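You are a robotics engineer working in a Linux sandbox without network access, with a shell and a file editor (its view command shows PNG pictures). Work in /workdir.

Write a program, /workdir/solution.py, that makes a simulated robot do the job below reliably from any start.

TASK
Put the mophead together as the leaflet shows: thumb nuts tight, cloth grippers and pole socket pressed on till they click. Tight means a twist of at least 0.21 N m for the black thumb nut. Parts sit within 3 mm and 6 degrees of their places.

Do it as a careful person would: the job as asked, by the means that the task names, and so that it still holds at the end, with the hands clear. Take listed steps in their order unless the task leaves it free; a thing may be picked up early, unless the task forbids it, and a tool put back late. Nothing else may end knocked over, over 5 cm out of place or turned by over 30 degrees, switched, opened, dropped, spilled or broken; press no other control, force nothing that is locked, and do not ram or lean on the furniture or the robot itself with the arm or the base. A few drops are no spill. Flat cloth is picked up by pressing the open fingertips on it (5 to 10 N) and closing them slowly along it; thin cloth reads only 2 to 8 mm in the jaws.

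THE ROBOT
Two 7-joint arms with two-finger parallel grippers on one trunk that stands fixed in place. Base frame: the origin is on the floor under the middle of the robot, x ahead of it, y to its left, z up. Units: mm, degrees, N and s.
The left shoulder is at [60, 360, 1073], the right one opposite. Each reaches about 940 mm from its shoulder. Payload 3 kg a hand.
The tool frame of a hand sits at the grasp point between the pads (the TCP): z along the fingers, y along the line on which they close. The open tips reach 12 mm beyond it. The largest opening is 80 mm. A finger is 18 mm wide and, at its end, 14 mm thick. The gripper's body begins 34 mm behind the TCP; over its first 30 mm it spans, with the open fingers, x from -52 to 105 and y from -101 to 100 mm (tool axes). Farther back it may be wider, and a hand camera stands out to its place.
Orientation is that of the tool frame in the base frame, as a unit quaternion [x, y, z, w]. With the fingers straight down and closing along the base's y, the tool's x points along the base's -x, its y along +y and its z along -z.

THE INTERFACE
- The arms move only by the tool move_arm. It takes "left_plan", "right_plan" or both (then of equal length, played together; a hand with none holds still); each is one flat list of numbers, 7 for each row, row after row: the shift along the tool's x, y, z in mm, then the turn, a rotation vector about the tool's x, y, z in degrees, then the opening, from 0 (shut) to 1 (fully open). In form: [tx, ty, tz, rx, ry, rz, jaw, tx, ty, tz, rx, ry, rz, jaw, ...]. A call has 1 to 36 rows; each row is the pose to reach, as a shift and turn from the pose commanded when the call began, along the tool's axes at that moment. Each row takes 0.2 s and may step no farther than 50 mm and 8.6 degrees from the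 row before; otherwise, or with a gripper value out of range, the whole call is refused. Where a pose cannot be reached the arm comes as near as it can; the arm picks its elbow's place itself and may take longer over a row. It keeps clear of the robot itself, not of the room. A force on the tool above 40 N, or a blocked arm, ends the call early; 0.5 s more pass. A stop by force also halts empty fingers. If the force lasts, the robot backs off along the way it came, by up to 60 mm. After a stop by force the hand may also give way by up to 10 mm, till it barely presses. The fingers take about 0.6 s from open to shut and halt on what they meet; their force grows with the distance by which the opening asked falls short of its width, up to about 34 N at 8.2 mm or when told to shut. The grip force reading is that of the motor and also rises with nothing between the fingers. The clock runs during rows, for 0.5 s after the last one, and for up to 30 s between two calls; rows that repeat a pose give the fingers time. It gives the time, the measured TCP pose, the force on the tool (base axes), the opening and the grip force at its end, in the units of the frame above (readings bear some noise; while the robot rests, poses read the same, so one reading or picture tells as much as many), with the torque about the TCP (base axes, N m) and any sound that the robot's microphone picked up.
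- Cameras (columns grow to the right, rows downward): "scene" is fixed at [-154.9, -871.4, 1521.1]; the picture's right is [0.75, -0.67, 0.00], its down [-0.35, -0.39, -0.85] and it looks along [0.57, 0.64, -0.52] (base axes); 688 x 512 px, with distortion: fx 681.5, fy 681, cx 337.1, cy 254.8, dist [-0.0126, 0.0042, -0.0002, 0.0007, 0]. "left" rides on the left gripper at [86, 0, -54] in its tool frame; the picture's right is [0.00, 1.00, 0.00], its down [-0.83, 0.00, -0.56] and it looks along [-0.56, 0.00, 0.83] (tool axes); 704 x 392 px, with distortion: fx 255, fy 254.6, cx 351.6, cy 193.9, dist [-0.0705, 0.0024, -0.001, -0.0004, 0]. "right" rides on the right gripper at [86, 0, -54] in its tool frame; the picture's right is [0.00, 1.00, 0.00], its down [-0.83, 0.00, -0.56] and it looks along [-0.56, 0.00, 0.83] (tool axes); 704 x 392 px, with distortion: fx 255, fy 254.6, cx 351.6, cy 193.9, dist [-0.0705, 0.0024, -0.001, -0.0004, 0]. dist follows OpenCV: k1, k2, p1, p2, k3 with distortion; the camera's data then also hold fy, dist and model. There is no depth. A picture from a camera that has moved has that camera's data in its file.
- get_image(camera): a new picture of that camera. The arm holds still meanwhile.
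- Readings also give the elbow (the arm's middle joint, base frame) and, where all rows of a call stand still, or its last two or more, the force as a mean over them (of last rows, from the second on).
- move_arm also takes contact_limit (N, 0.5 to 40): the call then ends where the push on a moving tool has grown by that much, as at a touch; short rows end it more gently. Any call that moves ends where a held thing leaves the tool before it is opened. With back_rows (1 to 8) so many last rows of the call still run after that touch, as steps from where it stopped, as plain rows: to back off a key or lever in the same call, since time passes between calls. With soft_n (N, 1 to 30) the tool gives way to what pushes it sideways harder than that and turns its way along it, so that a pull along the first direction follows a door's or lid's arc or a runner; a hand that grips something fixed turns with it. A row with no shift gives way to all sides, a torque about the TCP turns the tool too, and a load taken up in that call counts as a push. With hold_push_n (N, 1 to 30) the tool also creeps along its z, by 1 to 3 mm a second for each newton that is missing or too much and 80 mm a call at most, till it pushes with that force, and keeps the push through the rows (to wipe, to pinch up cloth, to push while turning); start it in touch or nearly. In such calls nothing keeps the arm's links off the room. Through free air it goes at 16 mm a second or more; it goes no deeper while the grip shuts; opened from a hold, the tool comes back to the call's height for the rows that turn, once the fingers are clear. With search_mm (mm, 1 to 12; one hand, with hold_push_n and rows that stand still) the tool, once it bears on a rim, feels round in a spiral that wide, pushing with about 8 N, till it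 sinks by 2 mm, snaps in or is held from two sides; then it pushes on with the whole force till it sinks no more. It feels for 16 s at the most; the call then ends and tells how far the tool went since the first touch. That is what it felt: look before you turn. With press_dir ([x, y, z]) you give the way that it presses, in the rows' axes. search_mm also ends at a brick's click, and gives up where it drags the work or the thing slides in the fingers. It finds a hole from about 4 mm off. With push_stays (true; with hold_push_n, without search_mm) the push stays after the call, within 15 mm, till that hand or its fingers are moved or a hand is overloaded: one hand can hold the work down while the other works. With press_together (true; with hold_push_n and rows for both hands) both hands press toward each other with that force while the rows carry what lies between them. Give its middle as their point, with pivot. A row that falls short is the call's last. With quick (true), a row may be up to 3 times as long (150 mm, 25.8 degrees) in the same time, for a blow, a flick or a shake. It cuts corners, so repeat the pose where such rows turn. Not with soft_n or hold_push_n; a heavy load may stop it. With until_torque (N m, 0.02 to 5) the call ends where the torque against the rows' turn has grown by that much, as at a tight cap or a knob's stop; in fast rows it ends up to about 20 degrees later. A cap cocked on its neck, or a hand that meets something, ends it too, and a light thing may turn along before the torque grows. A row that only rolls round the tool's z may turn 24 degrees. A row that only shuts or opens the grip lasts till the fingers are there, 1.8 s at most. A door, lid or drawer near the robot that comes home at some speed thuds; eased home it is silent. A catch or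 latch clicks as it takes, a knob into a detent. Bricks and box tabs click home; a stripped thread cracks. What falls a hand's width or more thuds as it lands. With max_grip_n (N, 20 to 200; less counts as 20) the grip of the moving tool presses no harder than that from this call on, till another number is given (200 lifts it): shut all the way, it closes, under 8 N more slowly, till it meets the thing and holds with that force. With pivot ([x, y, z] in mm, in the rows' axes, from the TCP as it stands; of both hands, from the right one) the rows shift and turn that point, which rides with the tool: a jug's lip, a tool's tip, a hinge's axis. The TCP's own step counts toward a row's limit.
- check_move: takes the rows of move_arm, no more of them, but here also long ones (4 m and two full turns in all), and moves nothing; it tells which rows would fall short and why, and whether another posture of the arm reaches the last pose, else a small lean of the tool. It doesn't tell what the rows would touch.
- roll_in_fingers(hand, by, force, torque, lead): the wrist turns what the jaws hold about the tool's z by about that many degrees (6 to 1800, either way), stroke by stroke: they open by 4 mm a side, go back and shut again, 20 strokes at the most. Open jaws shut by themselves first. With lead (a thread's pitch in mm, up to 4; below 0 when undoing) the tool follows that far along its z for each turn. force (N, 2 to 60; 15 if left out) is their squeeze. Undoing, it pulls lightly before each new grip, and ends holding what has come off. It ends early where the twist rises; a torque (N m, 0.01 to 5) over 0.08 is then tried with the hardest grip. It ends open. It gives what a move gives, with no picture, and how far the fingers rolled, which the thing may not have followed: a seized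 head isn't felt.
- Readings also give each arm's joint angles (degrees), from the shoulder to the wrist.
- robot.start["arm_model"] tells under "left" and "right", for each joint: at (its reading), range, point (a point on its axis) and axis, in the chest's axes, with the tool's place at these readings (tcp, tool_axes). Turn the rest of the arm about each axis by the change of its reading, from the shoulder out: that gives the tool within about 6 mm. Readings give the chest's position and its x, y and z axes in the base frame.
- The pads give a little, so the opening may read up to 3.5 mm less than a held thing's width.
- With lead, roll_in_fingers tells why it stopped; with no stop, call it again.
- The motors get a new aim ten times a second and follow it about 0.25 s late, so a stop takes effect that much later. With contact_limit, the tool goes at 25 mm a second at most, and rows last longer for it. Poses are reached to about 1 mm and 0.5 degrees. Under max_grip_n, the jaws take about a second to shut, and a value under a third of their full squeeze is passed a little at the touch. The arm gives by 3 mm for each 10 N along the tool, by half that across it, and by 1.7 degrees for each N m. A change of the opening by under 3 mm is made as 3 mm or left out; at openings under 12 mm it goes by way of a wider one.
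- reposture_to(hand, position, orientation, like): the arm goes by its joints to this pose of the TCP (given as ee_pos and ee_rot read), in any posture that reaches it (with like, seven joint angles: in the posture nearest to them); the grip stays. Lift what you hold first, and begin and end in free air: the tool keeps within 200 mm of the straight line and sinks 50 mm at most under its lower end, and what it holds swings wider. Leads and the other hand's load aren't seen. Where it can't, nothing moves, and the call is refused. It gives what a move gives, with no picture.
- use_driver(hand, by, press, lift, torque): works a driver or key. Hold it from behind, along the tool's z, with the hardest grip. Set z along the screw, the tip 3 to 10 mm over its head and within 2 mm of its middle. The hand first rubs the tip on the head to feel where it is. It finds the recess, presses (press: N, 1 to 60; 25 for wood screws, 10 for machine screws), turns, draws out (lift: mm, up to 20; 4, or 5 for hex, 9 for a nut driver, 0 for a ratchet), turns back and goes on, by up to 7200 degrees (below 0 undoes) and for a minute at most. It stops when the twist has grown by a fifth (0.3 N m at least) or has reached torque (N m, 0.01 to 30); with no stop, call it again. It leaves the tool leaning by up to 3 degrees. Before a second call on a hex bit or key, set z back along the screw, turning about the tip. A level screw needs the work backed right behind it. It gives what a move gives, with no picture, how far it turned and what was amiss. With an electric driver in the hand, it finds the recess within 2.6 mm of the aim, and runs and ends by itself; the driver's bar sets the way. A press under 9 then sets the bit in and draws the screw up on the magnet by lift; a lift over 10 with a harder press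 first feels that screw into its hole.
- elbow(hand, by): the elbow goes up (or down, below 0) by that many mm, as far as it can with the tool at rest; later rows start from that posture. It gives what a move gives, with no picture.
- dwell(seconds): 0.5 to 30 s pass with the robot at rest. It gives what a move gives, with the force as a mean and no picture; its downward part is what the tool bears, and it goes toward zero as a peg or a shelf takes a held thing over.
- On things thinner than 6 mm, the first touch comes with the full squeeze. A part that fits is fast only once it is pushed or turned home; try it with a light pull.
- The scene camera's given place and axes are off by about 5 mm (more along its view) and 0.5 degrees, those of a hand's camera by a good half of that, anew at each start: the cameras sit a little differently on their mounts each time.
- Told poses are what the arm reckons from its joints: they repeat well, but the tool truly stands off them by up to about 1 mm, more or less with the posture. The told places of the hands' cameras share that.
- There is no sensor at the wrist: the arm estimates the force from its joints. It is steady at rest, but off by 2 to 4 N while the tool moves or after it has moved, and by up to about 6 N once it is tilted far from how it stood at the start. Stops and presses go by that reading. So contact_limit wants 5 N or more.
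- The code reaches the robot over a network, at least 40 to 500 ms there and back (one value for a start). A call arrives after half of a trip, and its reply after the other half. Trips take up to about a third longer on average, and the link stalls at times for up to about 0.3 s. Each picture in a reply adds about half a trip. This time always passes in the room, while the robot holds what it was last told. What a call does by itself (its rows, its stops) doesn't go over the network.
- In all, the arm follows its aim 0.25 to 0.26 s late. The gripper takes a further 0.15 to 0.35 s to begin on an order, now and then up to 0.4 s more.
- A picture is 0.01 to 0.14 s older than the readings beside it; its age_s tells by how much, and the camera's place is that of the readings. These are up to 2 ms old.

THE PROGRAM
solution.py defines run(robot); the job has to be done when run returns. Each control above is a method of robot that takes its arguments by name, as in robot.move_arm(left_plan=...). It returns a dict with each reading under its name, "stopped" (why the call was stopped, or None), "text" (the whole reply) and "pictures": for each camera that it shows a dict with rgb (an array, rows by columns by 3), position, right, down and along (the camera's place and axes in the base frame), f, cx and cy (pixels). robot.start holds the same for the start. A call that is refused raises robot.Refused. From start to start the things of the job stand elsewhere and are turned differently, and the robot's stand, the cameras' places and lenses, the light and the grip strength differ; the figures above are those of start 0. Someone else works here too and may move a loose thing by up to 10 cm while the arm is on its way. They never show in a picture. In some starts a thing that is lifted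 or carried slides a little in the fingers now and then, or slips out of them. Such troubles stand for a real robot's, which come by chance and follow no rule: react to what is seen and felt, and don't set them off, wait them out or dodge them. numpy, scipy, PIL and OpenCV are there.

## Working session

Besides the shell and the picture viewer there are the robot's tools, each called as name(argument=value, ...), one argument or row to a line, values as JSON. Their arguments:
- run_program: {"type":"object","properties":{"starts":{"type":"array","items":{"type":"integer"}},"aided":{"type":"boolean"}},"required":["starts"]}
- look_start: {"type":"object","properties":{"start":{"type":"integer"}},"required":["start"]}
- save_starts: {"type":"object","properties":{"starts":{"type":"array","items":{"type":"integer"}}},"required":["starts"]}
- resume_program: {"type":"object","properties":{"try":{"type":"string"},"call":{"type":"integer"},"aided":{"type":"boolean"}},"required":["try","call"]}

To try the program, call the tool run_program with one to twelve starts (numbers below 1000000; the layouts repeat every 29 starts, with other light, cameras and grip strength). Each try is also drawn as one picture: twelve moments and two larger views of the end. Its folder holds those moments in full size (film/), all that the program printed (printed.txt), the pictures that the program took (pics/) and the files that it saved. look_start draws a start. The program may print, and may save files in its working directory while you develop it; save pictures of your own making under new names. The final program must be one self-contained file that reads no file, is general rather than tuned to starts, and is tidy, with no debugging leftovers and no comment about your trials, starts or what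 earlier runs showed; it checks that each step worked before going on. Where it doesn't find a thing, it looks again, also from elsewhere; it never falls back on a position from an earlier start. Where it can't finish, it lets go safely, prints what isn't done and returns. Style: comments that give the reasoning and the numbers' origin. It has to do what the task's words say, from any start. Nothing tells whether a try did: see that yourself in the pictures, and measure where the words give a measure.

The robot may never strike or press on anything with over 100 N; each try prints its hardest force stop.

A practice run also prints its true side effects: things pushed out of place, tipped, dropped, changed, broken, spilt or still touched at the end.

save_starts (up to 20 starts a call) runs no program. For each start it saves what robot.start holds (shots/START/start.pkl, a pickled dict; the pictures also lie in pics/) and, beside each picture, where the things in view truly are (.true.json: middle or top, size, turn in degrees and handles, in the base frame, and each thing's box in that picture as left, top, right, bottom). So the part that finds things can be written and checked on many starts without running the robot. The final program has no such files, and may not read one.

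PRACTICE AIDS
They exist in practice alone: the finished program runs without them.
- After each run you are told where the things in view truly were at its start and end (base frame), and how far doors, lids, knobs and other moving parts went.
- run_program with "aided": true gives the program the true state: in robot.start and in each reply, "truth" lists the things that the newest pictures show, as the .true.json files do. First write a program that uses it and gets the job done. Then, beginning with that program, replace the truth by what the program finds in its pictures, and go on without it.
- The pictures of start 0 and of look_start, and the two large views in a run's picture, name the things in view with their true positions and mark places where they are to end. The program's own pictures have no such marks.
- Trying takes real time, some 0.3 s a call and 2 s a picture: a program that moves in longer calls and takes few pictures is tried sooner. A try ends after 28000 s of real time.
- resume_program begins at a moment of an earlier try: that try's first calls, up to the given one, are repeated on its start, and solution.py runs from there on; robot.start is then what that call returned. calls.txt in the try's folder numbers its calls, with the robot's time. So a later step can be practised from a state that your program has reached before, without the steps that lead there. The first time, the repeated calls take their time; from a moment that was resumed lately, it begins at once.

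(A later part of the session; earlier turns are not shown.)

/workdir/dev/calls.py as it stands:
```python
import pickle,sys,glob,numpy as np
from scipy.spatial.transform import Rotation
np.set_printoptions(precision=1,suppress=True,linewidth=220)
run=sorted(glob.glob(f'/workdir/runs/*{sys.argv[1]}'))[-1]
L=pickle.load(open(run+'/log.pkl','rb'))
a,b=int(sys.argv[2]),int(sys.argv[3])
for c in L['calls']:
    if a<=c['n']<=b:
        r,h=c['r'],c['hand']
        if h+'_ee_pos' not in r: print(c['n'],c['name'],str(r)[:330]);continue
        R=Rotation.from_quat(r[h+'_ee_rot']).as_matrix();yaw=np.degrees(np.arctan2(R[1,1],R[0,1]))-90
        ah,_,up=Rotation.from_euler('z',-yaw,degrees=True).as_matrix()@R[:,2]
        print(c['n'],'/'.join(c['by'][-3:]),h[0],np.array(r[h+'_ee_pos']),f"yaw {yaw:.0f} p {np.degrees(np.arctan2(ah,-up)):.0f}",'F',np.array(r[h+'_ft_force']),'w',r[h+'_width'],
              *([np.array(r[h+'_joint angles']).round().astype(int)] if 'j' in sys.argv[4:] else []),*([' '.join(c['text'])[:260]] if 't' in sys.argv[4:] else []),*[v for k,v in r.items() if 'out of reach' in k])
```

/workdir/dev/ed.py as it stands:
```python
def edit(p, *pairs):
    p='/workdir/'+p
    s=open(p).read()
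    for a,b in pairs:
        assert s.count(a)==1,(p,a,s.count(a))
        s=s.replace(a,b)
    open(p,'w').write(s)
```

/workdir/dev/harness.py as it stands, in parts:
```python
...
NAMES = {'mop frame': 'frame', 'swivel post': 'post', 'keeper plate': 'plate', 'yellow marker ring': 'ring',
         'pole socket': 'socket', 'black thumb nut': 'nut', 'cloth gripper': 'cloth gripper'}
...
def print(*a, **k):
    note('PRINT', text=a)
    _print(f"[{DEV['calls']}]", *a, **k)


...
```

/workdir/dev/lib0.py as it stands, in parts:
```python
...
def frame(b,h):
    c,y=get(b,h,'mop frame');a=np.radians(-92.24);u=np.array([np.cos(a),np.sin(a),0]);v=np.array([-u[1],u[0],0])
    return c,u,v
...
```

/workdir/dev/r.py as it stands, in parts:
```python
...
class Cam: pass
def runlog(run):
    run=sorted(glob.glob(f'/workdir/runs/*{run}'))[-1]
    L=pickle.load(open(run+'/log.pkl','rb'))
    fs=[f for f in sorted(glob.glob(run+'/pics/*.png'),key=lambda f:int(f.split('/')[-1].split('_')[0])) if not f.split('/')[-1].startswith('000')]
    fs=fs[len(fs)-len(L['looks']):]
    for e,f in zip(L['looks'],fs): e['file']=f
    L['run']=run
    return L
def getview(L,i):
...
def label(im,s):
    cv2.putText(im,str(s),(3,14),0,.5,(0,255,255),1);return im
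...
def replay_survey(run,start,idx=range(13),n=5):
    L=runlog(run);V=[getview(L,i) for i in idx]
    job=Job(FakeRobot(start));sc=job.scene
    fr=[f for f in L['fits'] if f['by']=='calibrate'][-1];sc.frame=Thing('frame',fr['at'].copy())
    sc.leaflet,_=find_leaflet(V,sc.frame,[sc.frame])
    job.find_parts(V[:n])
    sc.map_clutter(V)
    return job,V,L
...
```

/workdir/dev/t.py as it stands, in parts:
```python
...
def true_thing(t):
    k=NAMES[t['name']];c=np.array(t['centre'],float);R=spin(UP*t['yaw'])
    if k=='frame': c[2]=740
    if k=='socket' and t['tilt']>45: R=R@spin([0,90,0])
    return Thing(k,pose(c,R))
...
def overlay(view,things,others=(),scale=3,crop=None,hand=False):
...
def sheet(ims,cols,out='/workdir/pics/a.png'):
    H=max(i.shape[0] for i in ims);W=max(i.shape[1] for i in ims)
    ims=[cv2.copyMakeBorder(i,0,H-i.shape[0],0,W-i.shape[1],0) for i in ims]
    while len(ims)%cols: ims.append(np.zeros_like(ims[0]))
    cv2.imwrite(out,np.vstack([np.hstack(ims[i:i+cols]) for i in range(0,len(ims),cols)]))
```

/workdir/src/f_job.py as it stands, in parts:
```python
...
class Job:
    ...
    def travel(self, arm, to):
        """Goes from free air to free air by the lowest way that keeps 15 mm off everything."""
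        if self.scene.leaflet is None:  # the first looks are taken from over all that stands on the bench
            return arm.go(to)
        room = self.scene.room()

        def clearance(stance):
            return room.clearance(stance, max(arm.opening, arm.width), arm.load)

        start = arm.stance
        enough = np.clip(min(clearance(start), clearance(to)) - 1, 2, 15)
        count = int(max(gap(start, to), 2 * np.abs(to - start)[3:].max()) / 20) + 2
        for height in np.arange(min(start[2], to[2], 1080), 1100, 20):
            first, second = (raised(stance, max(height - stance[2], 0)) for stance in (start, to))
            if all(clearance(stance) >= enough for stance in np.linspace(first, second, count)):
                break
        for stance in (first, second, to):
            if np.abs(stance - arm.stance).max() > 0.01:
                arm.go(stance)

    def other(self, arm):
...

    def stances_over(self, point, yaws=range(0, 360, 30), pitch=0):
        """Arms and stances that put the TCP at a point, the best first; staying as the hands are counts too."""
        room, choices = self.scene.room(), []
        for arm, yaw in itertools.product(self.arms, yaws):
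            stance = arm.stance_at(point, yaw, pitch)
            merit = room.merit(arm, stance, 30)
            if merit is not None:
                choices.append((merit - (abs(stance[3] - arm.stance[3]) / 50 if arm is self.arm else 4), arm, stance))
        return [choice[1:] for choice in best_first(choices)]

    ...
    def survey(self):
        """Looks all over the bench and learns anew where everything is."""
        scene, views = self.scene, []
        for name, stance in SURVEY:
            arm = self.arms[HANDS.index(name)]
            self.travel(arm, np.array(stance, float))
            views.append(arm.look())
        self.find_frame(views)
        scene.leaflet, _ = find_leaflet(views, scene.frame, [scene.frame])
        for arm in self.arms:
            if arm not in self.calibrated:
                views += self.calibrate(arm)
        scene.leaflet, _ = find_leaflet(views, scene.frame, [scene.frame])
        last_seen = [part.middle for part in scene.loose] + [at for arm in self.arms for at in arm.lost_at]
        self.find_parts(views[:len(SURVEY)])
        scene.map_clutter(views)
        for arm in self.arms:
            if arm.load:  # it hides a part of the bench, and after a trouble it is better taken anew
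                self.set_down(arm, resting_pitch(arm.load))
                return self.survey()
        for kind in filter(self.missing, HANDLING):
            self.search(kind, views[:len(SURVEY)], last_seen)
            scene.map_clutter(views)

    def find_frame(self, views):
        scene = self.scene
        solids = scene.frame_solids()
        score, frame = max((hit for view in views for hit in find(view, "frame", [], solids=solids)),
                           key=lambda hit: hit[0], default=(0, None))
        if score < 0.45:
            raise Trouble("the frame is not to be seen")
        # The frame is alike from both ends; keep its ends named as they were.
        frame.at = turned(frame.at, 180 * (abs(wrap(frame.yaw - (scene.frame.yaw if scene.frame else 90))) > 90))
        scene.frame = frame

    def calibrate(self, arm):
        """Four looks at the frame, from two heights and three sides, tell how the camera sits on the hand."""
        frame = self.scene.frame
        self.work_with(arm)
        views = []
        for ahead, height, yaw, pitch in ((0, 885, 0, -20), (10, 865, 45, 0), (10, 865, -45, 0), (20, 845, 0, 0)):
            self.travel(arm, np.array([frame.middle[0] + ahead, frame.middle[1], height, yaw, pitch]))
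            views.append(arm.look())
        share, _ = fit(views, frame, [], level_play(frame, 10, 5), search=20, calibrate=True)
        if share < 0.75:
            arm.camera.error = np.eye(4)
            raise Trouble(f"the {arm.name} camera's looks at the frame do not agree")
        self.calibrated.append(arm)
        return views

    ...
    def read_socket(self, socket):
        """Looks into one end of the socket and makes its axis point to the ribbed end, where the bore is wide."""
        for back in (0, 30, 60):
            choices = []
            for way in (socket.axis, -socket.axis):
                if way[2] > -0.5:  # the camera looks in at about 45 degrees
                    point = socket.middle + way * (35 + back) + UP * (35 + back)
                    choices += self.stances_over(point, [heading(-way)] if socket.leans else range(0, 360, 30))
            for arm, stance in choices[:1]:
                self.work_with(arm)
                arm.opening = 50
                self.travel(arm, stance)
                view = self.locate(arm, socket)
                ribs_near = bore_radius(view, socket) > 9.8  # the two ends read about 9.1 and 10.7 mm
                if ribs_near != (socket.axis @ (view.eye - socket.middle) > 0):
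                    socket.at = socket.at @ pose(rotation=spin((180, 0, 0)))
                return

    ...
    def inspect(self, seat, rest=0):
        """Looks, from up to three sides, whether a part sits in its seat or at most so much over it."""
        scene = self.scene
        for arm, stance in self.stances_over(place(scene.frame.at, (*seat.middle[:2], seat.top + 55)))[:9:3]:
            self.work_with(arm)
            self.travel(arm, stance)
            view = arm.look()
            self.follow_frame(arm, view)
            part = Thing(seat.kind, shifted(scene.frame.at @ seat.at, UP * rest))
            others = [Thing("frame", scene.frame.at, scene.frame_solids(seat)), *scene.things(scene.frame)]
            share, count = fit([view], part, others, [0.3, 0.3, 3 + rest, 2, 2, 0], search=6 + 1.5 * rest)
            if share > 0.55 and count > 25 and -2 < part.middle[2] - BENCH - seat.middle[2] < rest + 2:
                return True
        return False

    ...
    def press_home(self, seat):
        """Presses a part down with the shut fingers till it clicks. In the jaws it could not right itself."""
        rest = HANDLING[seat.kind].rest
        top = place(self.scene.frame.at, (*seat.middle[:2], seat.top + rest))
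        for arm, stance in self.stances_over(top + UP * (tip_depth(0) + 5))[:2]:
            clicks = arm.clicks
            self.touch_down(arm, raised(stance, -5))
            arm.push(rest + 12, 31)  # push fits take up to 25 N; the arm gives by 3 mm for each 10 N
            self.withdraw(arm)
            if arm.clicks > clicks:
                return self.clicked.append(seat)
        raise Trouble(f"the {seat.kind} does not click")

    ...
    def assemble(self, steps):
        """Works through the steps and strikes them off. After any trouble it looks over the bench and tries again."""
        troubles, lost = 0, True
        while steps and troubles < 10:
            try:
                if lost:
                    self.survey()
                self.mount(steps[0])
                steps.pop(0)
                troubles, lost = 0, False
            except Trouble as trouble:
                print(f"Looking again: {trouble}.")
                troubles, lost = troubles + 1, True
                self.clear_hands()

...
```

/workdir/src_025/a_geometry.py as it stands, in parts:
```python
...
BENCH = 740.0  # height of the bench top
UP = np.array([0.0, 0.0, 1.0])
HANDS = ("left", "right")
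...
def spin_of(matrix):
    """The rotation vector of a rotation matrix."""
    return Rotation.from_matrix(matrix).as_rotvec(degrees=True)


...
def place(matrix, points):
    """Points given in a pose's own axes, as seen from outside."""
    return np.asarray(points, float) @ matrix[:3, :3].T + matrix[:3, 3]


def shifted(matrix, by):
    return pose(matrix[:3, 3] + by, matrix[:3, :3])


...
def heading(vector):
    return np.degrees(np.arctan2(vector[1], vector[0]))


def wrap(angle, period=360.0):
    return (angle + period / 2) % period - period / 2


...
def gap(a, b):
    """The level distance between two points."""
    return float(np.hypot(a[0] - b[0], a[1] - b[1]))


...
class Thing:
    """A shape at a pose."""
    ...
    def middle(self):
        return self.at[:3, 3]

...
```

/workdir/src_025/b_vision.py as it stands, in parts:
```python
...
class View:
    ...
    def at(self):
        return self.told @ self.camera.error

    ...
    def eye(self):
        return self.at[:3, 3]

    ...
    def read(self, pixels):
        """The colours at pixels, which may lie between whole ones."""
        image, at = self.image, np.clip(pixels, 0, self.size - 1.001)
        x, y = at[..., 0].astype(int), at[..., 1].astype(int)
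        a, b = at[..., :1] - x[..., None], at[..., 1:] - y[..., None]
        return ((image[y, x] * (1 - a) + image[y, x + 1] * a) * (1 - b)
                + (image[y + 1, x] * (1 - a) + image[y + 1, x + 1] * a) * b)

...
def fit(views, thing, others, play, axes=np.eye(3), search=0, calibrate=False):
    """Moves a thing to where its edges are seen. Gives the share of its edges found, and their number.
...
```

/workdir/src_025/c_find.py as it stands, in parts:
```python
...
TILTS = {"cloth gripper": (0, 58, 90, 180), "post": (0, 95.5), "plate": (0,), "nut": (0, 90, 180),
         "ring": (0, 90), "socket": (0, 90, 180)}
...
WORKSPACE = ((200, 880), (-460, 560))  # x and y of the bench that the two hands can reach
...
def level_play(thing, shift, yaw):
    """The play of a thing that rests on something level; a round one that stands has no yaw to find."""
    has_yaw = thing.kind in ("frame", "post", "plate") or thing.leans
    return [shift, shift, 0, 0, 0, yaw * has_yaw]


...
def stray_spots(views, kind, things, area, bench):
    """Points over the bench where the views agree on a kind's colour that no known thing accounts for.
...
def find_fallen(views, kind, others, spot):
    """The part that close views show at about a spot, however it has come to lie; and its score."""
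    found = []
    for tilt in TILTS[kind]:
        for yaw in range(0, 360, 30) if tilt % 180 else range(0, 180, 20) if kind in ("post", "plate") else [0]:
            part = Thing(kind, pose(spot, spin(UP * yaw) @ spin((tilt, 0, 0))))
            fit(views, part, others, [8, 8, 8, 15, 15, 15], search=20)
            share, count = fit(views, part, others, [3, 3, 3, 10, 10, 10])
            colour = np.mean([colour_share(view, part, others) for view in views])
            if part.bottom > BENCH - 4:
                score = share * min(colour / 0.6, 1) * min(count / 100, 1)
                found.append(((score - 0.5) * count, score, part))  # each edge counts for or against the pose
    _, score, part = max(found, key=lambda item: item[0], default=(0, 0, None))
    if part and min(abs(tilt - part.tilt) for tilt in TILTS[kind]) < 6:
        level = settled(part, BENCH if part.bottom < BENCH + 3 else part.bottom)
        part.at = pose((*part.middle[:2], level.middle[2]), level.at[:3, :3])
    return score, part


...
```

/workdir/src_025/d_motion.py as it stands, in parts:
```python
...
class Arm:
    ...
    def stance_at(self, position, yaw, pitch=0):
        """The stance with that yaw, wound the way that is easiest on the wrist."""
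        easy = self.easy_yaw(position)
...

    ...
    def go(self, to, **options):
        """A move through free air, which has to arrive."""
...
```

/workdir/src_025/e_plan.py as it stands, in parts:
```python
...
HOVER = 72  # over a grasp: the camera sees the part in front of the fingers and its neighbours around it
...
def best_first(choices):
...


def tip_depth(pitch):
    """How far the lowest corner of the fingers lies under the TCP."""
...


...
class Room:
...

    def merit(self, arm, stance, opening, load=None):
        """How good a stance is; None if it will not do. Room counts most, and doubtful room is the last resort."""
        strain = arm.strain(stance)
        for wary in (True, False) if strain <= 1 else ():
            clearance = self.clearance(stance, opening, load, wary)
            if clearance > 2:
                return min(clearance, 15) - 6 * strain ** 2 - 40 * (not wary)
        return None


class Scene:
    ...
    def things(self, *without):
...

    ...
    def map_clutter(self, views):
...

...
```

```bash
cd /workdir && cat > dev/v7.py <<'EOF'
exec(open('/workdir/dev/r.py').read())
run=sys.argv[1]
L=runlog(run)
V=[getview(L,i) for i in range(6)]
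T={(t['name'],tuple(t['centre'])):t for e in L['looks'][:13] for t in e['truth'] if t['name'] in NAMES}
TT=[true_thing(t) for t in T.values()]
sheet([label(overlay(v,TT,scale=1),i) for i,v in enumerate(V)],2)
for v in V: print(v.e['hand'],v.camera.error[:3,3],spin_of(v.camera.error[:3,:3]))
for t in TT:
    out=[]
    for v in V:
        u=Thing(t.kind,t.at.copy());o=[x for x in TT if x is not t]
        s,n=fit([v],u,o,level_play(u,6,4),search=5)
        out.append(f"{s:.2f}/{n:3d} ({(u.middle-t.middle)[0]:4.1f},{(u.middle-t.middle)[1]:4.1f})" if n else ' '*21)
    print(f"{t.kind:14s}",t.middle[:2],*out)
EOF
python dev/v7.py 025_start1; sed -n 150,175p runs/025_start15/notes.txt | cut -c1-250
```

```text
left [-1.16 -2.66  0.62] [-0.25  0.26 -0.41]
right [-0.32 -4.23 -1.65] [-0.2  -0.05 -0.03]
left [-1.16 -2.66  0.62] [-0.25  0.26 -0.41]
left [-1.16 -2.66  0.62] [-0.25  0.26 -0.41]
left [-1.16 -2.66  0.62] [-0.25  0.26 -0.41]
right [-0.32 -4.23 -1.65] [-0.2  -0.05 -0.03]
frame          [483.  62.] 0.93/430 ( 1.4, 0.0) 0.94/380 (-1.0, 0.3) 0.96/303 ( 3.6,-1.6) 0.87/202 ( 0.5,-4.8) 0.91/355 ( 0.7,-1.5) 0.94/327 (-2.7,-0.4)
post           [384. 273.] 1.00/ 60 (-1.3, 0.2) 1.00/ 40 (-2.0, 2.1)                       0.98/ 48 (-2.0,-3.2)                                            
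plate          [370. 102.] 0.99/155 ( 0.7,-0.7) 1.00/112 (-1.5, 0.5)                       1.00/ 57 (-1.8,-6.5)                                            
ring           [ 443. -141.] 0.91/ 44 ( 3.6, 0.4) 1.00/ 64 (-0.2,-0.3)                                             1.00/ 25 ( 3.9,-0.6)                      
socket         [589.  54.]                       1.00/ 15 (-0.7, 0.3) 0.91/ 62 ( 3.9,-0.0) 1.00/ 46 ( 2.4,-3.0) 0.93/ 73 ( 1.2, 0.3) 0.98/ 79 (-1.8, 0.3)
nut            [359. -28.] 1.00/ 28 ( 2.9,-0.5) 1.00/ 32 (-0.3,-0.1)                       1.00/ 13 ( 0.6,-8.2)                                            
nut            [276. 142.] 1.00/ 32 ( 0.4,-1.4) 1.00/ 25 (-1.5, 0.4)                       1.00/ 24 (-3.0,-6.7)                                            
cloth gripper  [484. 337.] 0.88/ 33 (-1.3, 1.8)                       0.90/ 40 ( 1.0,-0.6) 0.90/ 31 (-0.5,-1.0) 0.94/ 34 (-1.5,-1.1)                      
cloth gripper  [596. 251.] 1.00/ 33 (-0.5, 2.2) 1.00/ 19 (-1.7, 0.8) 0.88/ 34 ( 0.8,-0.2) 0.91/ 35 ( 0.3,-0.4) 1.00/ 46 (-1.4, 0.0) 0.95/ 21 (-2.9,-0.1)
cloth gripper  [ 293. -126.] 0.96/ 24 ( 2.9, 0.0) 0.88/ 42 (-1.1,-0.8)                                                                                        
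cloth gripper  [580. -28.]                                             0.94/ 18 ( 4.3, 0.5) 1.00/ 18 ( 3.1,-3.6) 1.00/ 30 ( 1.8, 0.5) 0.94/ 34 (-2.1,-0.5)
[561 t=986] touch by=['mount', 'put', 'bear_down'] hand=left z=783.60 force=[0.0, 2.4, 8.2] stopped=False w=29.00 went=[]
[565 t=990] follow_frame kind=frame look=74 share=0.87 n=953 at=[488.4 -44.9 740. ] moved=[-0.2 -0.1  0. ] err=[0.4 0.1 0. ]
[565 t=990] inspect kind=ring look=74 share=1.00 n=78 at=[488.9 -44.9 782.6] moved=[ 0.5  0.  -0.4] err=[-0.1  0.1 -0.4]
[568 t=994] locate kind=socket look=75 share=0.05 n=207 at=[398.3   2.9 754. ] moved=[ 0.8 -1.6  0. ] err=[  1.3 -60.1   0. ]
[568 t=994] PRINT text=('Looking again: the socket is not where it was seen.',)
[583 t=1022] find_parts kind=socket look=81 share=0.78 n=218 at=[397.7  62.9 754. ] moved=[-0.6 -0.1  0. ] err=[ 0.7 -0.1  0. ]
[586 t=1035] locate kind=socket look=82 share=0.96 n=213 at=[398.5  63.8 754. ] moved=[0.7 0.9 0. ] err=[1.5 0.8 0. ]
[586 t=1035] bore r=10.60
[588 t=1040] PLAN kind=socket tilt=90.00 hand=right grasp=[399.7  67.8 759.5  73.6 -40. ] width=28 next=40 clearance=3.70
[590 t=1044] locate kind=socket look=83 share=1.00 n=127 at=[397.3  63.3 754. ] moved=[-1.2 -0.5  0. ] err=[0.3 0.3 0. ]
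[600 t=1062] touch by=['fetch', 'set_down', 'lower'] hand=right z=777.36 force=[1.8, 1.8, 2.8] stopped=True w=27.00 went=[]
[601 t=1063] stopped why=stopped in row 1 (right hand): the force on the tool passed its limit at 40 N (the readings are from after the stop); the commanded pose is now the me by=['fetch', 'set_down', 'let_go', 'grip']
[604 t=1066] locate kind=socket look=84 share=0.96 n=224 at=[377.9  78.1 775. ] moved=[-0.9 -1.   0. ] err=[-0.1 -0.9  0. ]
[604 t=1066] bore r=10.80
[605 t=1066] PLAN kind=socket tilt=0.00 hand=right grasp=[377.9  78.1 802.   98.8   0. ] width=28 next=[487.6 -45.6 852.   73.8   0. ] clearance=30.00
[607 t=1068] locate kind=socket look=85 share=1.00 n=190 at=[378.1  78.7 775. ] moved=[0.2 0.6 0. ] err=[ 0.1 -0.3  0. ]
[616 t=1080] follow_frame kind=frame look=86 share=0.94 n=658 at=[487.5 -45.8 740. ] moved=[-0.  -0.2  0. ] err=[-0.5 -0.8  0. ]
[616 t=1080] follow_load kind=socket look=86 share=0.66 n=229 at=[486.6 -45.9 875.8] moved=[-0.6 -0.6  0. ] err=[-0.4 -0.9 -0.2]
[620 t=1084] follow_frame kind=frame look=87 share=0.91 n=700 at=[487.4 -45.6 740. ] moved=[-0.2  0.2  0. ] err=[-0.6 -0.6  0. ]
[620 t=1084] follow_load kind=socket look=87 share=0.70 n=229 at=[487.4 -45.1 849.8] moved=[ 0.  -0.1  0. ] err=[-0.6 -1.1 -0.2]
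[621 t=1086] touch by=['mount', 'put', 'lower'] hand=right z=836.53 force=[1.2, 1.2, -4.0] stopped=True w=27.80 went=[]
[625 t=1090] follow_frame kind=frame look=88 share=0.80 n=752 at=[487.7 -45.1 740. ] moved=[0.3 0.5 0. ] err=[-0.3 -0.1  0. ]
[625 t=1090] inspect kind=socket look=88 share=0.77 n=197 at=[488.  -45.1 834.9] moved=[ 0.3 -0.1 -1.1] err=[-0.  -1.1 -0.1]
[627 t=1092] follow_frame kind=frame look=89 share=0.82 n=704 at=[487.6 -45.1 740. ] moved=[-0.1 -0.   0. ] err=[-0.4 -0.1  0. ]
[629 t=1096] touch by=['press_home', 'touch_down', 'lower'] hand=right z=879.80 force=[0.6, -1.1, 5.1] stopped=False w=0.00 went=[]
[630 t=1101] sound heard=['heard: snap'] by=['assemble', 'mount', 'press_home', 'push']
```

View /workdir/pics/a.png

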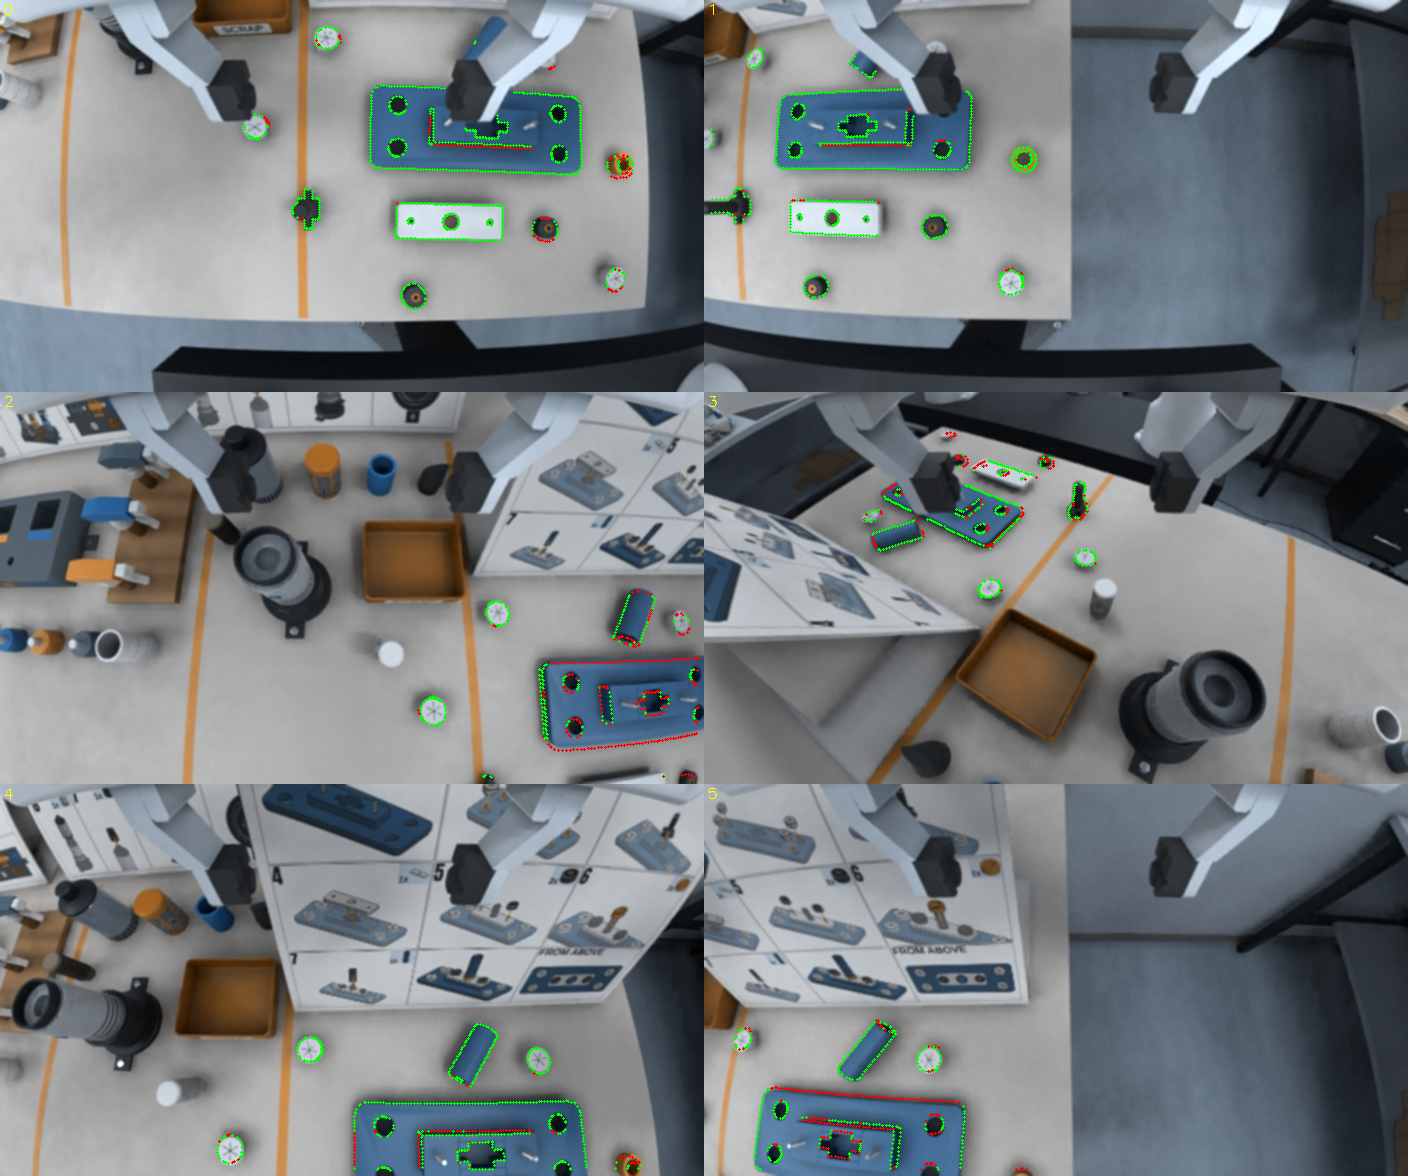

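```bash
cd /workdir && python dev/calls.py 025_start15 595 604 j t | cut -c1-420; ls runs/025_start15 runs/025_start15/film | head -40
```

```text
595 fetch/take/grip r [398.7  67.  759.2] yaw 73 p -40 F [1.2 1.7 0.1] w 27.0 [-93 -59 141  90  20  81 -31] 
596 fetch/take/go r [398.6  67.3 821.6] yaw 73 p -40 F [ 0.5  1.4 -2.4] w 27.0 [-90 -53 138  92  18  85 -32] 
597 check_move {'stopped': None, 'every row is in reach': ''}
598 set_down/travel/go r [377.9  80.1 834.5] yaw -261 p 40 F [ 3.8 -0.7  0.4] w 27.0 [ -95  -25  145  132  101   40 -133] 
599 fetch/set_down/go r [377.8  80.4 804.4] yaw -261 p 40 F [ 1.1  0.5 -0.1] w 27.0 [ -91  -32  141  131  107   45 -136] 
600 fetch/set_down/lower r [378.6  80.6 782.1] yaw -261 p 40 F [1.8 1.8 2.8] w 27.0 [ -89  -37  139  130  111   48 -137] stopped in row 9 (right hand): the force on the tool changed by as much as was asked; the commanded pose now lies on the row's line, as far along as the tool got
601 set_down/let_go/grip r [378.7  80.7 781.9] yaw -261 p 40 F [ 2.  -0.5  1.9] w 38.0 [ -89  -37  139  130  111   48 -137] stops so far: 1, the hardest at 40 N stopped in row 1 (right hand): the force on the tool passed its limit at 40 N (the readings are from after the stop); the commanded pose is now the measured one
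602 set_down/withdraw/go r [378.1  80.5 832.3] yaw -261 p 40 F [2.2 0.4 1.1] w 38.0 [ -84  -30  134  132  104   46 -132] stops so far: 1, the hardest at 40 N
603 read_socket/travel/go r [378.5  78.9 845. ] yaw 90 p 0 F [ 1.3  0.5 -0.6] w 50.0 [-66 -40 120 125  52  45 -70] stops so far: 1, the hardest at 40 N
604 get_image {'stopped': None, 'taken': ''}
runs/025_start15:
calls.txt
film
film.png
log.pkl
notes.txt
pics
printed.txt
solution.py

runs/025_start15/film:
00_0s.png
01_38s.png
02_94s.png
03_132s.png
04_186s.png
05_257s.png
06_355s.png
07_500s.png
08_700s.png
09_822s.png
10_967s.png
11_1107s.png
```

```bash
cd /workdir && cat > dev/v8.py <<'EOF'
exec(open('/workdir/dev/r.py').read())
import os
for run in sys.argv[1:]:
    L=runlog(run)
    cal=[f['look'] for f in L['fits'] if f['by']=='calibrate'][:2]
    n=cal[0]-3
    T={(t['name'],tuple(t['centre'])):t for e in L['looks'][:n+8] for t in e['truth'] if t['name'] in NAMES}
    TT=[true_thing(t) for t in T.values()]
    fr0=[t for t in TT if t.kind=='frame'][0]
    near=[f for f in L['fits'] if f['by'] in('locate','follow_frame') and f['truth'] and f['share']>.7 and not L['looks'][f['look']]['load']][::3]
    NV={f['look']:getview(L,f['look']) for f in near}
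    V=[getview(L,i) for i in range(n+8)]
    for mode in (0,1):
        C={}
        for h,c in zip(HANDS,cal):
            cam=Cam();cam.seat=V[c].camera.seat;cam.error=np.eye(4);C[h]=cam
            for v in V+list(NV.values()):
                if v.e['hand']==h: v.camera=cam
            fr=Thing('frame',shifted(fr0.at,np.array([2,-2,0])))
            vs=V[c-3:c+1]+([v for v in V[:n] if v.e['hand']==h] if mode else [])
            s,k=fit(vs,fr,[],level_play(fr,10,5),search=20,calibrate=True)
            cam.info=f"{s:.2f} {cam.error[:3,3].round(1)} {spin_of(cam.error[:3,:3])} yaw {wrap(fr.yaw-fr0.yaw,180):.2f}"
        S=[];E=[]
        for t in TT:
            u=Thing(t.kind,t.at.copy());o=[x for x in TT if x is not t]
            s,k=fit(V[:n],u,o,level_play(u,4,4));S.append(s);E.append(gap(u.middle,t.middle))
        NE=[]
        for f in near:
            v=NV[f['look']];u=Thing(f['kind'],f['at'].copy(),v.things[0].solids if f['kind']=='frame' else None)
            o=[t for t in v.things if not(t.kind==u.kind and gap(t.middle,u.middle)<15)]
            fit([v],u,o,level_play(u,5,2),search=5);NE.append((u.middle-f['truth']['centre'])[:2])
        NE=np.array(NE)
        print(run,mode,f"survey share min {min(S):.2f} mean {np.mean(S):.2f} err {max(E):.1f} | near rms {np.sqrt((NE**2).sum(1).mean()):.2f} n {len(NE)} |",C['left'].info,'|',C['right'].info,flush=True)
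EOF
(python dev/v8.py 025_start1 025_start2 025_start13 023_start3 024_start6 > /tmp/o1 2>&1 &  python dev/v8.py 025_start14 025_start15 025_start18 023_start11 024_start7 > /tmp/o2 2>&1; wait); cat /tmp/o1 /tmp/o2
```

```text
025_start1 0 survey share min 0.53 mean 0.65 err 2.0 | near rms 1.11 n 14 | 0.94 [-1.2 -2.7  0.6] [-0.25  0.27 -0.42] yaw 0.22 | 0.93 [-0.3 -4.3 -1.7] [-0.21 -0.06 -0.03] yaw -0.32
025_start1 1 survey share min 0.70 mean 0.85 err 1.0 | near rms 0.97 n 14 | 0.91 [-1.3 -2.4  0.6] [-0.18  0.26 -0.02] yaw -0.19 | 0.93 [ 0.1 -4.4 -1.6] [-0.26 -0.2   0.08] yaw -0.47
025_start2 0 survey share min 0.87 mean 0.94 err 1.1 | near rms 1.04 n 14 | 0.94 [-2.   0.8 -4.4] [ 0.21  0.26 -0.04] yaw -0.08 | 0.93 [-2.2  2.4  1. ] [-0.11  0.    0.16] yaw -0.48
025_start2 1 survey share min 0.87 mean 0.95 err 0.9 | near rms 0.96 n 14 | 0.95 [-1.9  0.9 -4.4] [0.24 0.22 0.1 ] yaw -0.24 | 0.94 [-2.3  2.5  1. ] [-0.07  0.04  0.09] yaw -0.39
025_start13 0 survey share min 0.90 mean 0.94 err 0.8 | near rms 0.74 n 16 | 0.95 [-0.8 -0.1 -3.8] [-0.44  0.07 -0.57] yaw 0.06 | 0.94 [ 1.9  0.1 -0.7] [ 0.08 -0.03 -0.1 ] yaw 0.16
025_start13 1 survey share min 0.90 mean 0.95 err 0.8 | near rms 0.73 n 16 | 0.94 [-0.7  0.  -3.8] [-0.41  0.06 -0.59] yaw 0.08 | 0.94 [ 2.   0.2 -0.7] [ 0.1  -0.07 -0.06] yaw 0.12
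023_start3 0 survey share min 0.78 mean 0.86 err 2.4 | near rms 1.06 n 14 | 0.94 [ 3.  -3.5 -0.1] [-0.44  0.17  0.26] yaw 0.28 | 0.93 [ 1.6  0.4 -1.8] [-0.05  0.13 -0.06] yaw 0.12
023_start3 1 survey share min 0.82 mean 0.91 err 1.5 | near rms 1.00 n 14 | 0.93 [ 2.9 -3.2 -0. ] [-0.36  0.17  0.38] yaw 0.16 | 0.94 [ 1.7  0.6 -1.8] [-0.01  0.1   0.02] yaw 0.03
024_start6 0 survey share min 0.88 mean 0.93 err 0.9 | near rms 0.63 n 7 | 0.94 [ 1.1 -1.1 -4.8] [-0.38  0.1  -0.38] yaw 0.15 | 0.93 [-0.6 -0.9 -6.7] [-0.42  0.05  0.19] yaw -0.07
024_start6 1 survey share min 0.89 mean 0.95 err 1.0 | near rms 0.63 n 7 | 0.95 [ 1.3 -1.6 -5. ] [-0.52  0.04 -0.25] yaw -0.01 | 0.94 [-0.7 -0.8 -6.8] [-0.4   0.08  0.13] yaw -0.00
025_start14 0 survey share min 0.83 mean 0.94 err 1.8 | near rms 0.89 n 13 | 0.94 [-0.7  0.1  0.5] [-0.32 -0.06  0.02] yaw -0.14 | 0.93 [ 2.8 -0.8 -1.6] [ 0.18 -0.07 -0.19] yaw -0.38
025_start14 1 survey share min 0.85 mean 0.94 err 1.2 | near rms 0.84 n 13 | 0.94 [-0.4  0.4  0.5] [-0.25 -0.14  0.15] yaw -0.29 | 0.94 [ 2.7 -0.6 -1.6] [ 0.23 -0.02 -0.27] yaw -0.27
025_start15 0 survey share min 0.78 mean 0.87 err 1.6 | near rms 0.95 n 13 | 0.95 [-1.6 -0.1 -6.4] [-0.24 -0.02 -0.28] yaw 0.33 | 0.93 [ 0.7 -1.6  2. ] [-0.34  0.05  0.13] yaw 0.07
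025_start15 1 survey share min 0.85 mean 0.93 err 1.4 | near rms 0.91 n 13 | 0.94 [-1.3  0.1 -6.4] [-0.19 -0.1  -0.17] yaw 0.20 | 0.93 [ 0.7 -1.4  2.1] [-0.3   0.04  0.13] yaw 0.08
025_start18 0 survey share min 0.89 mean 0.95 err 1.2 | near rms 0.93 n 14 | 0.94 [1.6 0.6 1.2] [ 0.05 -0.2  -0.25] yaw 0.12 | 0.93 [ 2.4  1.9 -4.3] [ 0.08 -0.16  0.12] yaw 0.05
025_start18 1 survey share min 0.91 mean 0.96 err 1.1 | near rms 0.95 n 14 | 0.94 [1.5 1.  1.2] [ 0.17 -0.2  -0.18] yaw 0.06 | 0.94 [ 2.2  2.  -4.3] [ 0.1  -0.1   0.17] yaw 0.03
023_start11 0 survey share min 0.81 mean 0.91 err 1.3 | near rms 0.45 n 15 | 0.94 [ 1.5 -0.5  7.6] [-0.14 -0.03 -0.29] yaw 0.19 | 0.94 [-0.8  0.7 -0.9] [-0.04  0.1  -0.05] yaw 0.39
023_start11 1 survey share min 0.81 mean 0.94 err 1.2 | near rms 0.49 n 15 | 0.94 [ 1.2 -0.4  7.6] [-0.11  0.07 -0.41] yaw 0.35 | 0.94 [-0.7  0.8 -0.8] [-0.01  0.07 -0.06] yaw 0.40
024_start7 0 survey share min 0.91 mean 0.95 err 1.0 | near rms 1.02 n 18 | 0.94 [-0.6 -0.8 -0.5] [-0.1   0.18  0.01] yaw -0.32 | 0.94 [-1.4 -0.7 -0.8] [-0.05  0.22  0.05] yaw -0.23
024_start7 1 survey share min 0.92 mean 0.96 err 1.2 | near rms 1.03 n 18 | 0.95 [-0.5 -0.7 -0.4] [-0.06  0.18 -0.11] yaw -0.20 | 0.95 [-1.3 -0.6 -0.8] [-0.05  0.18  0.08] yaw -0.27
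```

```bash
cd /workdir && cat > /tmp/e1.py <<'EOF'
exec(open('/workdir/dev/ed.py').read())
edit('src/f_job.py',
('''        for stance in (first, second, to):
            if np.abs(stance - arm.stance).max() > 0.01:
                arm.go(stance)
''','''        for stance in (first, second, to):
            if np.abs(stance - arm.stance).max() > 0.01:  # where the room is doubtful, the hand feels its way in
                arm.go(stance, **({"step": 5, "contact_limit": 8} if clearance(stance) < 0 else {}))
'''),
('''    def stances_over(self, point, yaws=range(0, 360, 30), pitch=0):
        """Arms and stances that put the TCP at a point, the best first; staying as the hands are counts too."""
        room, choices = self.scene.room(), []
        for arm, yaw in itertools.product(self.arms, yaws):
            stance = arm.stance_at(point, yaw, pitch)
            merit = room.merit(arm, stance, 30)
            if merit is not None:
''','''    def stances_over(self, point, opening, yaws=range(0, 360, 30)):
        """Arms and stances that put the TCP at a point, the best first; staying as the hands are counts too."""
        room, choices = self.scene.room(), []
        for arm, yaw in itertools.product(self.arms, yaws):
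            stance = arm.stance_at(point, yaw)
            merit = room.merit(arm, stance, opening, doubt=False)
            if merit is not None:
'''),
('''                views += self.calibrate(arm)
''','''                views += self.calibrate(arm, [view for view in views if view.camera is arm.camera])
'''),
('''    def calibrate(self, arm):
        """Four looks at the frame, from two heights and three sides, tell how the camera sits on the hand."""
''','''    def calibrate(self, arm, far_views):
        """Looks at the frame from far and near and from three sides tell how the camera sits on the hand."""
'''),
('''        share, _ = fit(views, frame, [], level_play(frame, 10, 5), search=20, calibrate=True)
''','''        share, _ = fit(far_views + views, frame, [], level_play(frame, 10, 5), search=20, calibrate=True)
'''),
('''        scene = self.scene
        gone = [at for at in last_seen if all(gap(at, part.middle) > 10 for part in scene.loose)]
        spots = [(score - min((gap(spot, at) for at in gone), default=0) / 250, spot) for score, spot in
                 itertools.islice(stray_spots(views, kind, scene.things(), WORKSPACE, scene.outline), 60)]
        for _, spot in best_first(spots)[:5]:
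            close, yaws = [], []
            for arm, stance in self.stances_over(spot + UP * HOVER) + self.stances_over(spot + UP * 2 * HOVER):
                if len(close) < 3 and all(abs(wrap(stance[3] - yaw)) > 70 for yaw in yaws):
''','''        def odds_against(spot):
            """A part is likelier near where one went missing, and a large thing of its colour is something else."""
            large = np.linalg.norm(scene.doubtful - (*spot[:2], BENCH + 90), axis=1).min(initial=np.inf) < 15
            return min((gap(spot, at) for at in gone), default=0) / 250 + large

        scene = self.scene
        gone = [at for at in last_seen if all(gap(at, part.middle) > 10 for part in scene.loose)]
        spots = itertools.islice(stray_spots(views, kind, scene.things(), WORKSPACE, scene.outline), 60)
        for _, spot in best_first((score - odds_against(spot), spot) for score, spot in spots)[:5]:
            close, yaws = [], []
            for arm, stance in self.stances_over(spot + UP * HOVER, 80) + self.stances_over(spot + UP * 2 * HOVER, 80):
                if len(close) < 3 and all(abs(wrap(stance[3] - yaw)) > 70 for yaw in yaws):
'''),
('''self.stances_over(point, [heading(-way)] if socket.leans else range(0, 360, 30))''',
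 '''self.stances_over(point, 50, [heading(-way)] if socket.leans else range(0, 360, 30))'''),
('''self.stances_over(place(scene.frame.at, (*seat.middle[:2], seat.top + 55)))[:9:3]''',
 '''self.stances_over(place(scene.frame.at, (*seat.middle[:2], seat.top + 55)), 50)[:9:3]'''),
('''self.stances_over(top + UP * (tip_depth(0) + 5))[:2]''','''self.stances_over(top + UP * (tip_depth(0) + 5), 0)[:2]'''),
('''            except Trouble as trouble:
''','''            except (Trouble, ValueError, cv2.error) as trouble:  # the last two: pictures that make no sense
'''),
)
edit('src/e_plan.py',
('''    def merit(self, arm, stance, opening, load=None):
        """How good a stance is; None if it will not do. Room counts most, and doubtful room is the last resort."""
        strain = arm.strain(stance)
        for wary in (True, False) if strain <= 1 else ():
            clearance = self.clearance(stance, opening, load, wary)
            if clearance > 2:
                return min(clearance, 15) - 6 * strain ** 2 - 40 * (not wary)
        return None
''','''    def merit(self, arm, stance, opening, doubt=True):
        """How good a stance is; None if it will not do. Room counts most, and doubtful room is the last resort."""
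        strain = arm.strain(stance)
        for wary in (True, False)[:1 + doubt] if strain <= 1 else ():
            clearance = self.clearance(stance, opening, wary=wary)
            if clearance > 2:
                return min(clearance, 15) - 6 * strain ** 2 - 40 * (not wary)
        return None
'''))
edit('src/c_find.py',
('''    if part and min(abs(tilt - part.tilt) for tilt in TILTS[kind]) < 6:
''','''    slack = 10 if kind in ("cloth gripper", "nut", "ring") else 6  # a small part's tilt is harder to see
    if part and min(abs(tilt - part.tilt) for tilt in TILTS[kind]) < slack:
'''))
EOF
python /tmp/e1.py && grep -n "merit(" src/*.py dev/*.py | cut -c1-170; cat build.sh; cat dev/drop.py
```

```text
src/e_plan.py:76:    def merit(self, arm, stance, opening, doubt=True):
src/e_plan.py:137:            merit = room.merit(arm, stance, min(width + 12, 80))
src/e_plan.py:147:        rated = [(room.merit(arm, raised(stance, 6), HANDLING[seat.kind].width + 8), stance) for stance in stances]
src/f_job.py:60:            merit = room.merit(arm, stance, opening, doubt=False)
#!/bin/bash
cd /workdir
if [ "$1" = final ]; then cat src/[a-z]_*.py > solution.py; else cat src/[a-z]_*.py dev/harness.py > solution.py; fi
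python -c "import ast;ast.parse(open('solution.py').read())"

# ===== development: drop each part once on its way to the seat =====
DROP = dict(done=set(), rng=None)
_put = Job.put
def put(self, arm, seat):
    if DROP['rng'] is None: DROP['rng'] = np.random.default_rng(int(self.scene.frame.middle[0] * 10) + SEED)
    rng = DROP['rng']
    if id(seat) in DROP['done'] or SEATS.index(seat) not in DROP_AT: return _put(self, arm, seat)
    DROP['done'].add(id(seat))
    goal = place(self.scene.frame.at, seat.middle)
    f = rng.uniform(0, 0.95)
    to = arm.stance.copy(); to[:2] += f * (goal[:2] - to[:2]); to[2] += 25 * f; to[4] = rng.choice([0, 0, -25, 20])
    self.travel(arm, to)
    way = np.r_[goal[:2] - to[:2], 0, 0, 0]; way *= rng.uniform(0, 25) / np.linalg.norm(way)
    arm.opening = 70
    arm.move(to + 5 * way, step=np.linalg.norm(way) + .1)
    note('DROP', kind=seat.kind, at=to)
    arm.opening = 0
    arm.order(arm.still_rows(6))
    raise Trouble('not dropped')
Job.put = put
SEED = 0
DROP_AT = range(10)
```

```bash
cd /workdir && ./build.sh && cat > /tmp/t1.py <<'EOF'
exec(open('/workdir/dev/r.py').read())
job,V,L=replay_survey('025_start1',1,range(14),6)
sc=job.scene
print([(p.kind,p.middle.round()) for p in sc.loose])
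print(list(stray_spots([], 'nut', sc.things(), [(300,400),(0,100)], sc.outline)))
sc.loose=[p for p in sc.loose if p.kind!='nut'];sc.map_clutter(V)
for score,spot in itertools.islice(stray_spots(V[:6],'nut',sc.things(),WORKSPACE,sc.outline),14):
    print(round(score,2),spot.round(),np.linalg.norm(sc.doubtful - (*spot[:2], BENCH + 90), axis=1).min(initial=np.inf).round(), len(job.stances_over(spot+UP*HOVER,80)), len(job.stances_over(spot+UP*2*HOVER,80)))
EOF
python /tmp/t1.py; awk 'length>120{print FILENAME": "FNR}' src/*.py
```

```text
[('post', array([383., 273., 768.])), ('plate', array([370., 101., 756.])), ('socket', array([590.,  54., 754.])), ('cloth gripper', array([595., 251., 748.])), ('cloth gripper', array([483., 336., 748.])), ('ring', array([ 443., -141.,  746.])), ('nut', array([276., 141., 746.]))]
[]
0.77 [622. 469. 768.] 3.0 0 10
0.77 [596. 504. 758.] 1.0 0 10
0.76 [603. 476. 751.] 3.0 0 10
0.75 [652. 476. 775.] 2.0 0 10
0.74 [655. 507. 756.] 2.0 0 10
0.72 [645. 472. 748.] 2.0 0 10
0.71 [593. 488. 785.] 3.0 0 10
0.64 [660. 502. 785.] 2.0 0 10
0.63 [678. 490. 754.] 8.0 0 10
0.61 [572. 492. 751.] 13.0 0 10
0.57 [365. -26. 751.] 509.0 20 20
0.54 [681. 544. 788.] 26.0 4 10
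0.54 [ 256. -136.  787.] 659.0 10 20
0.51 [641. 534. 758.] 2.0 0 10
```

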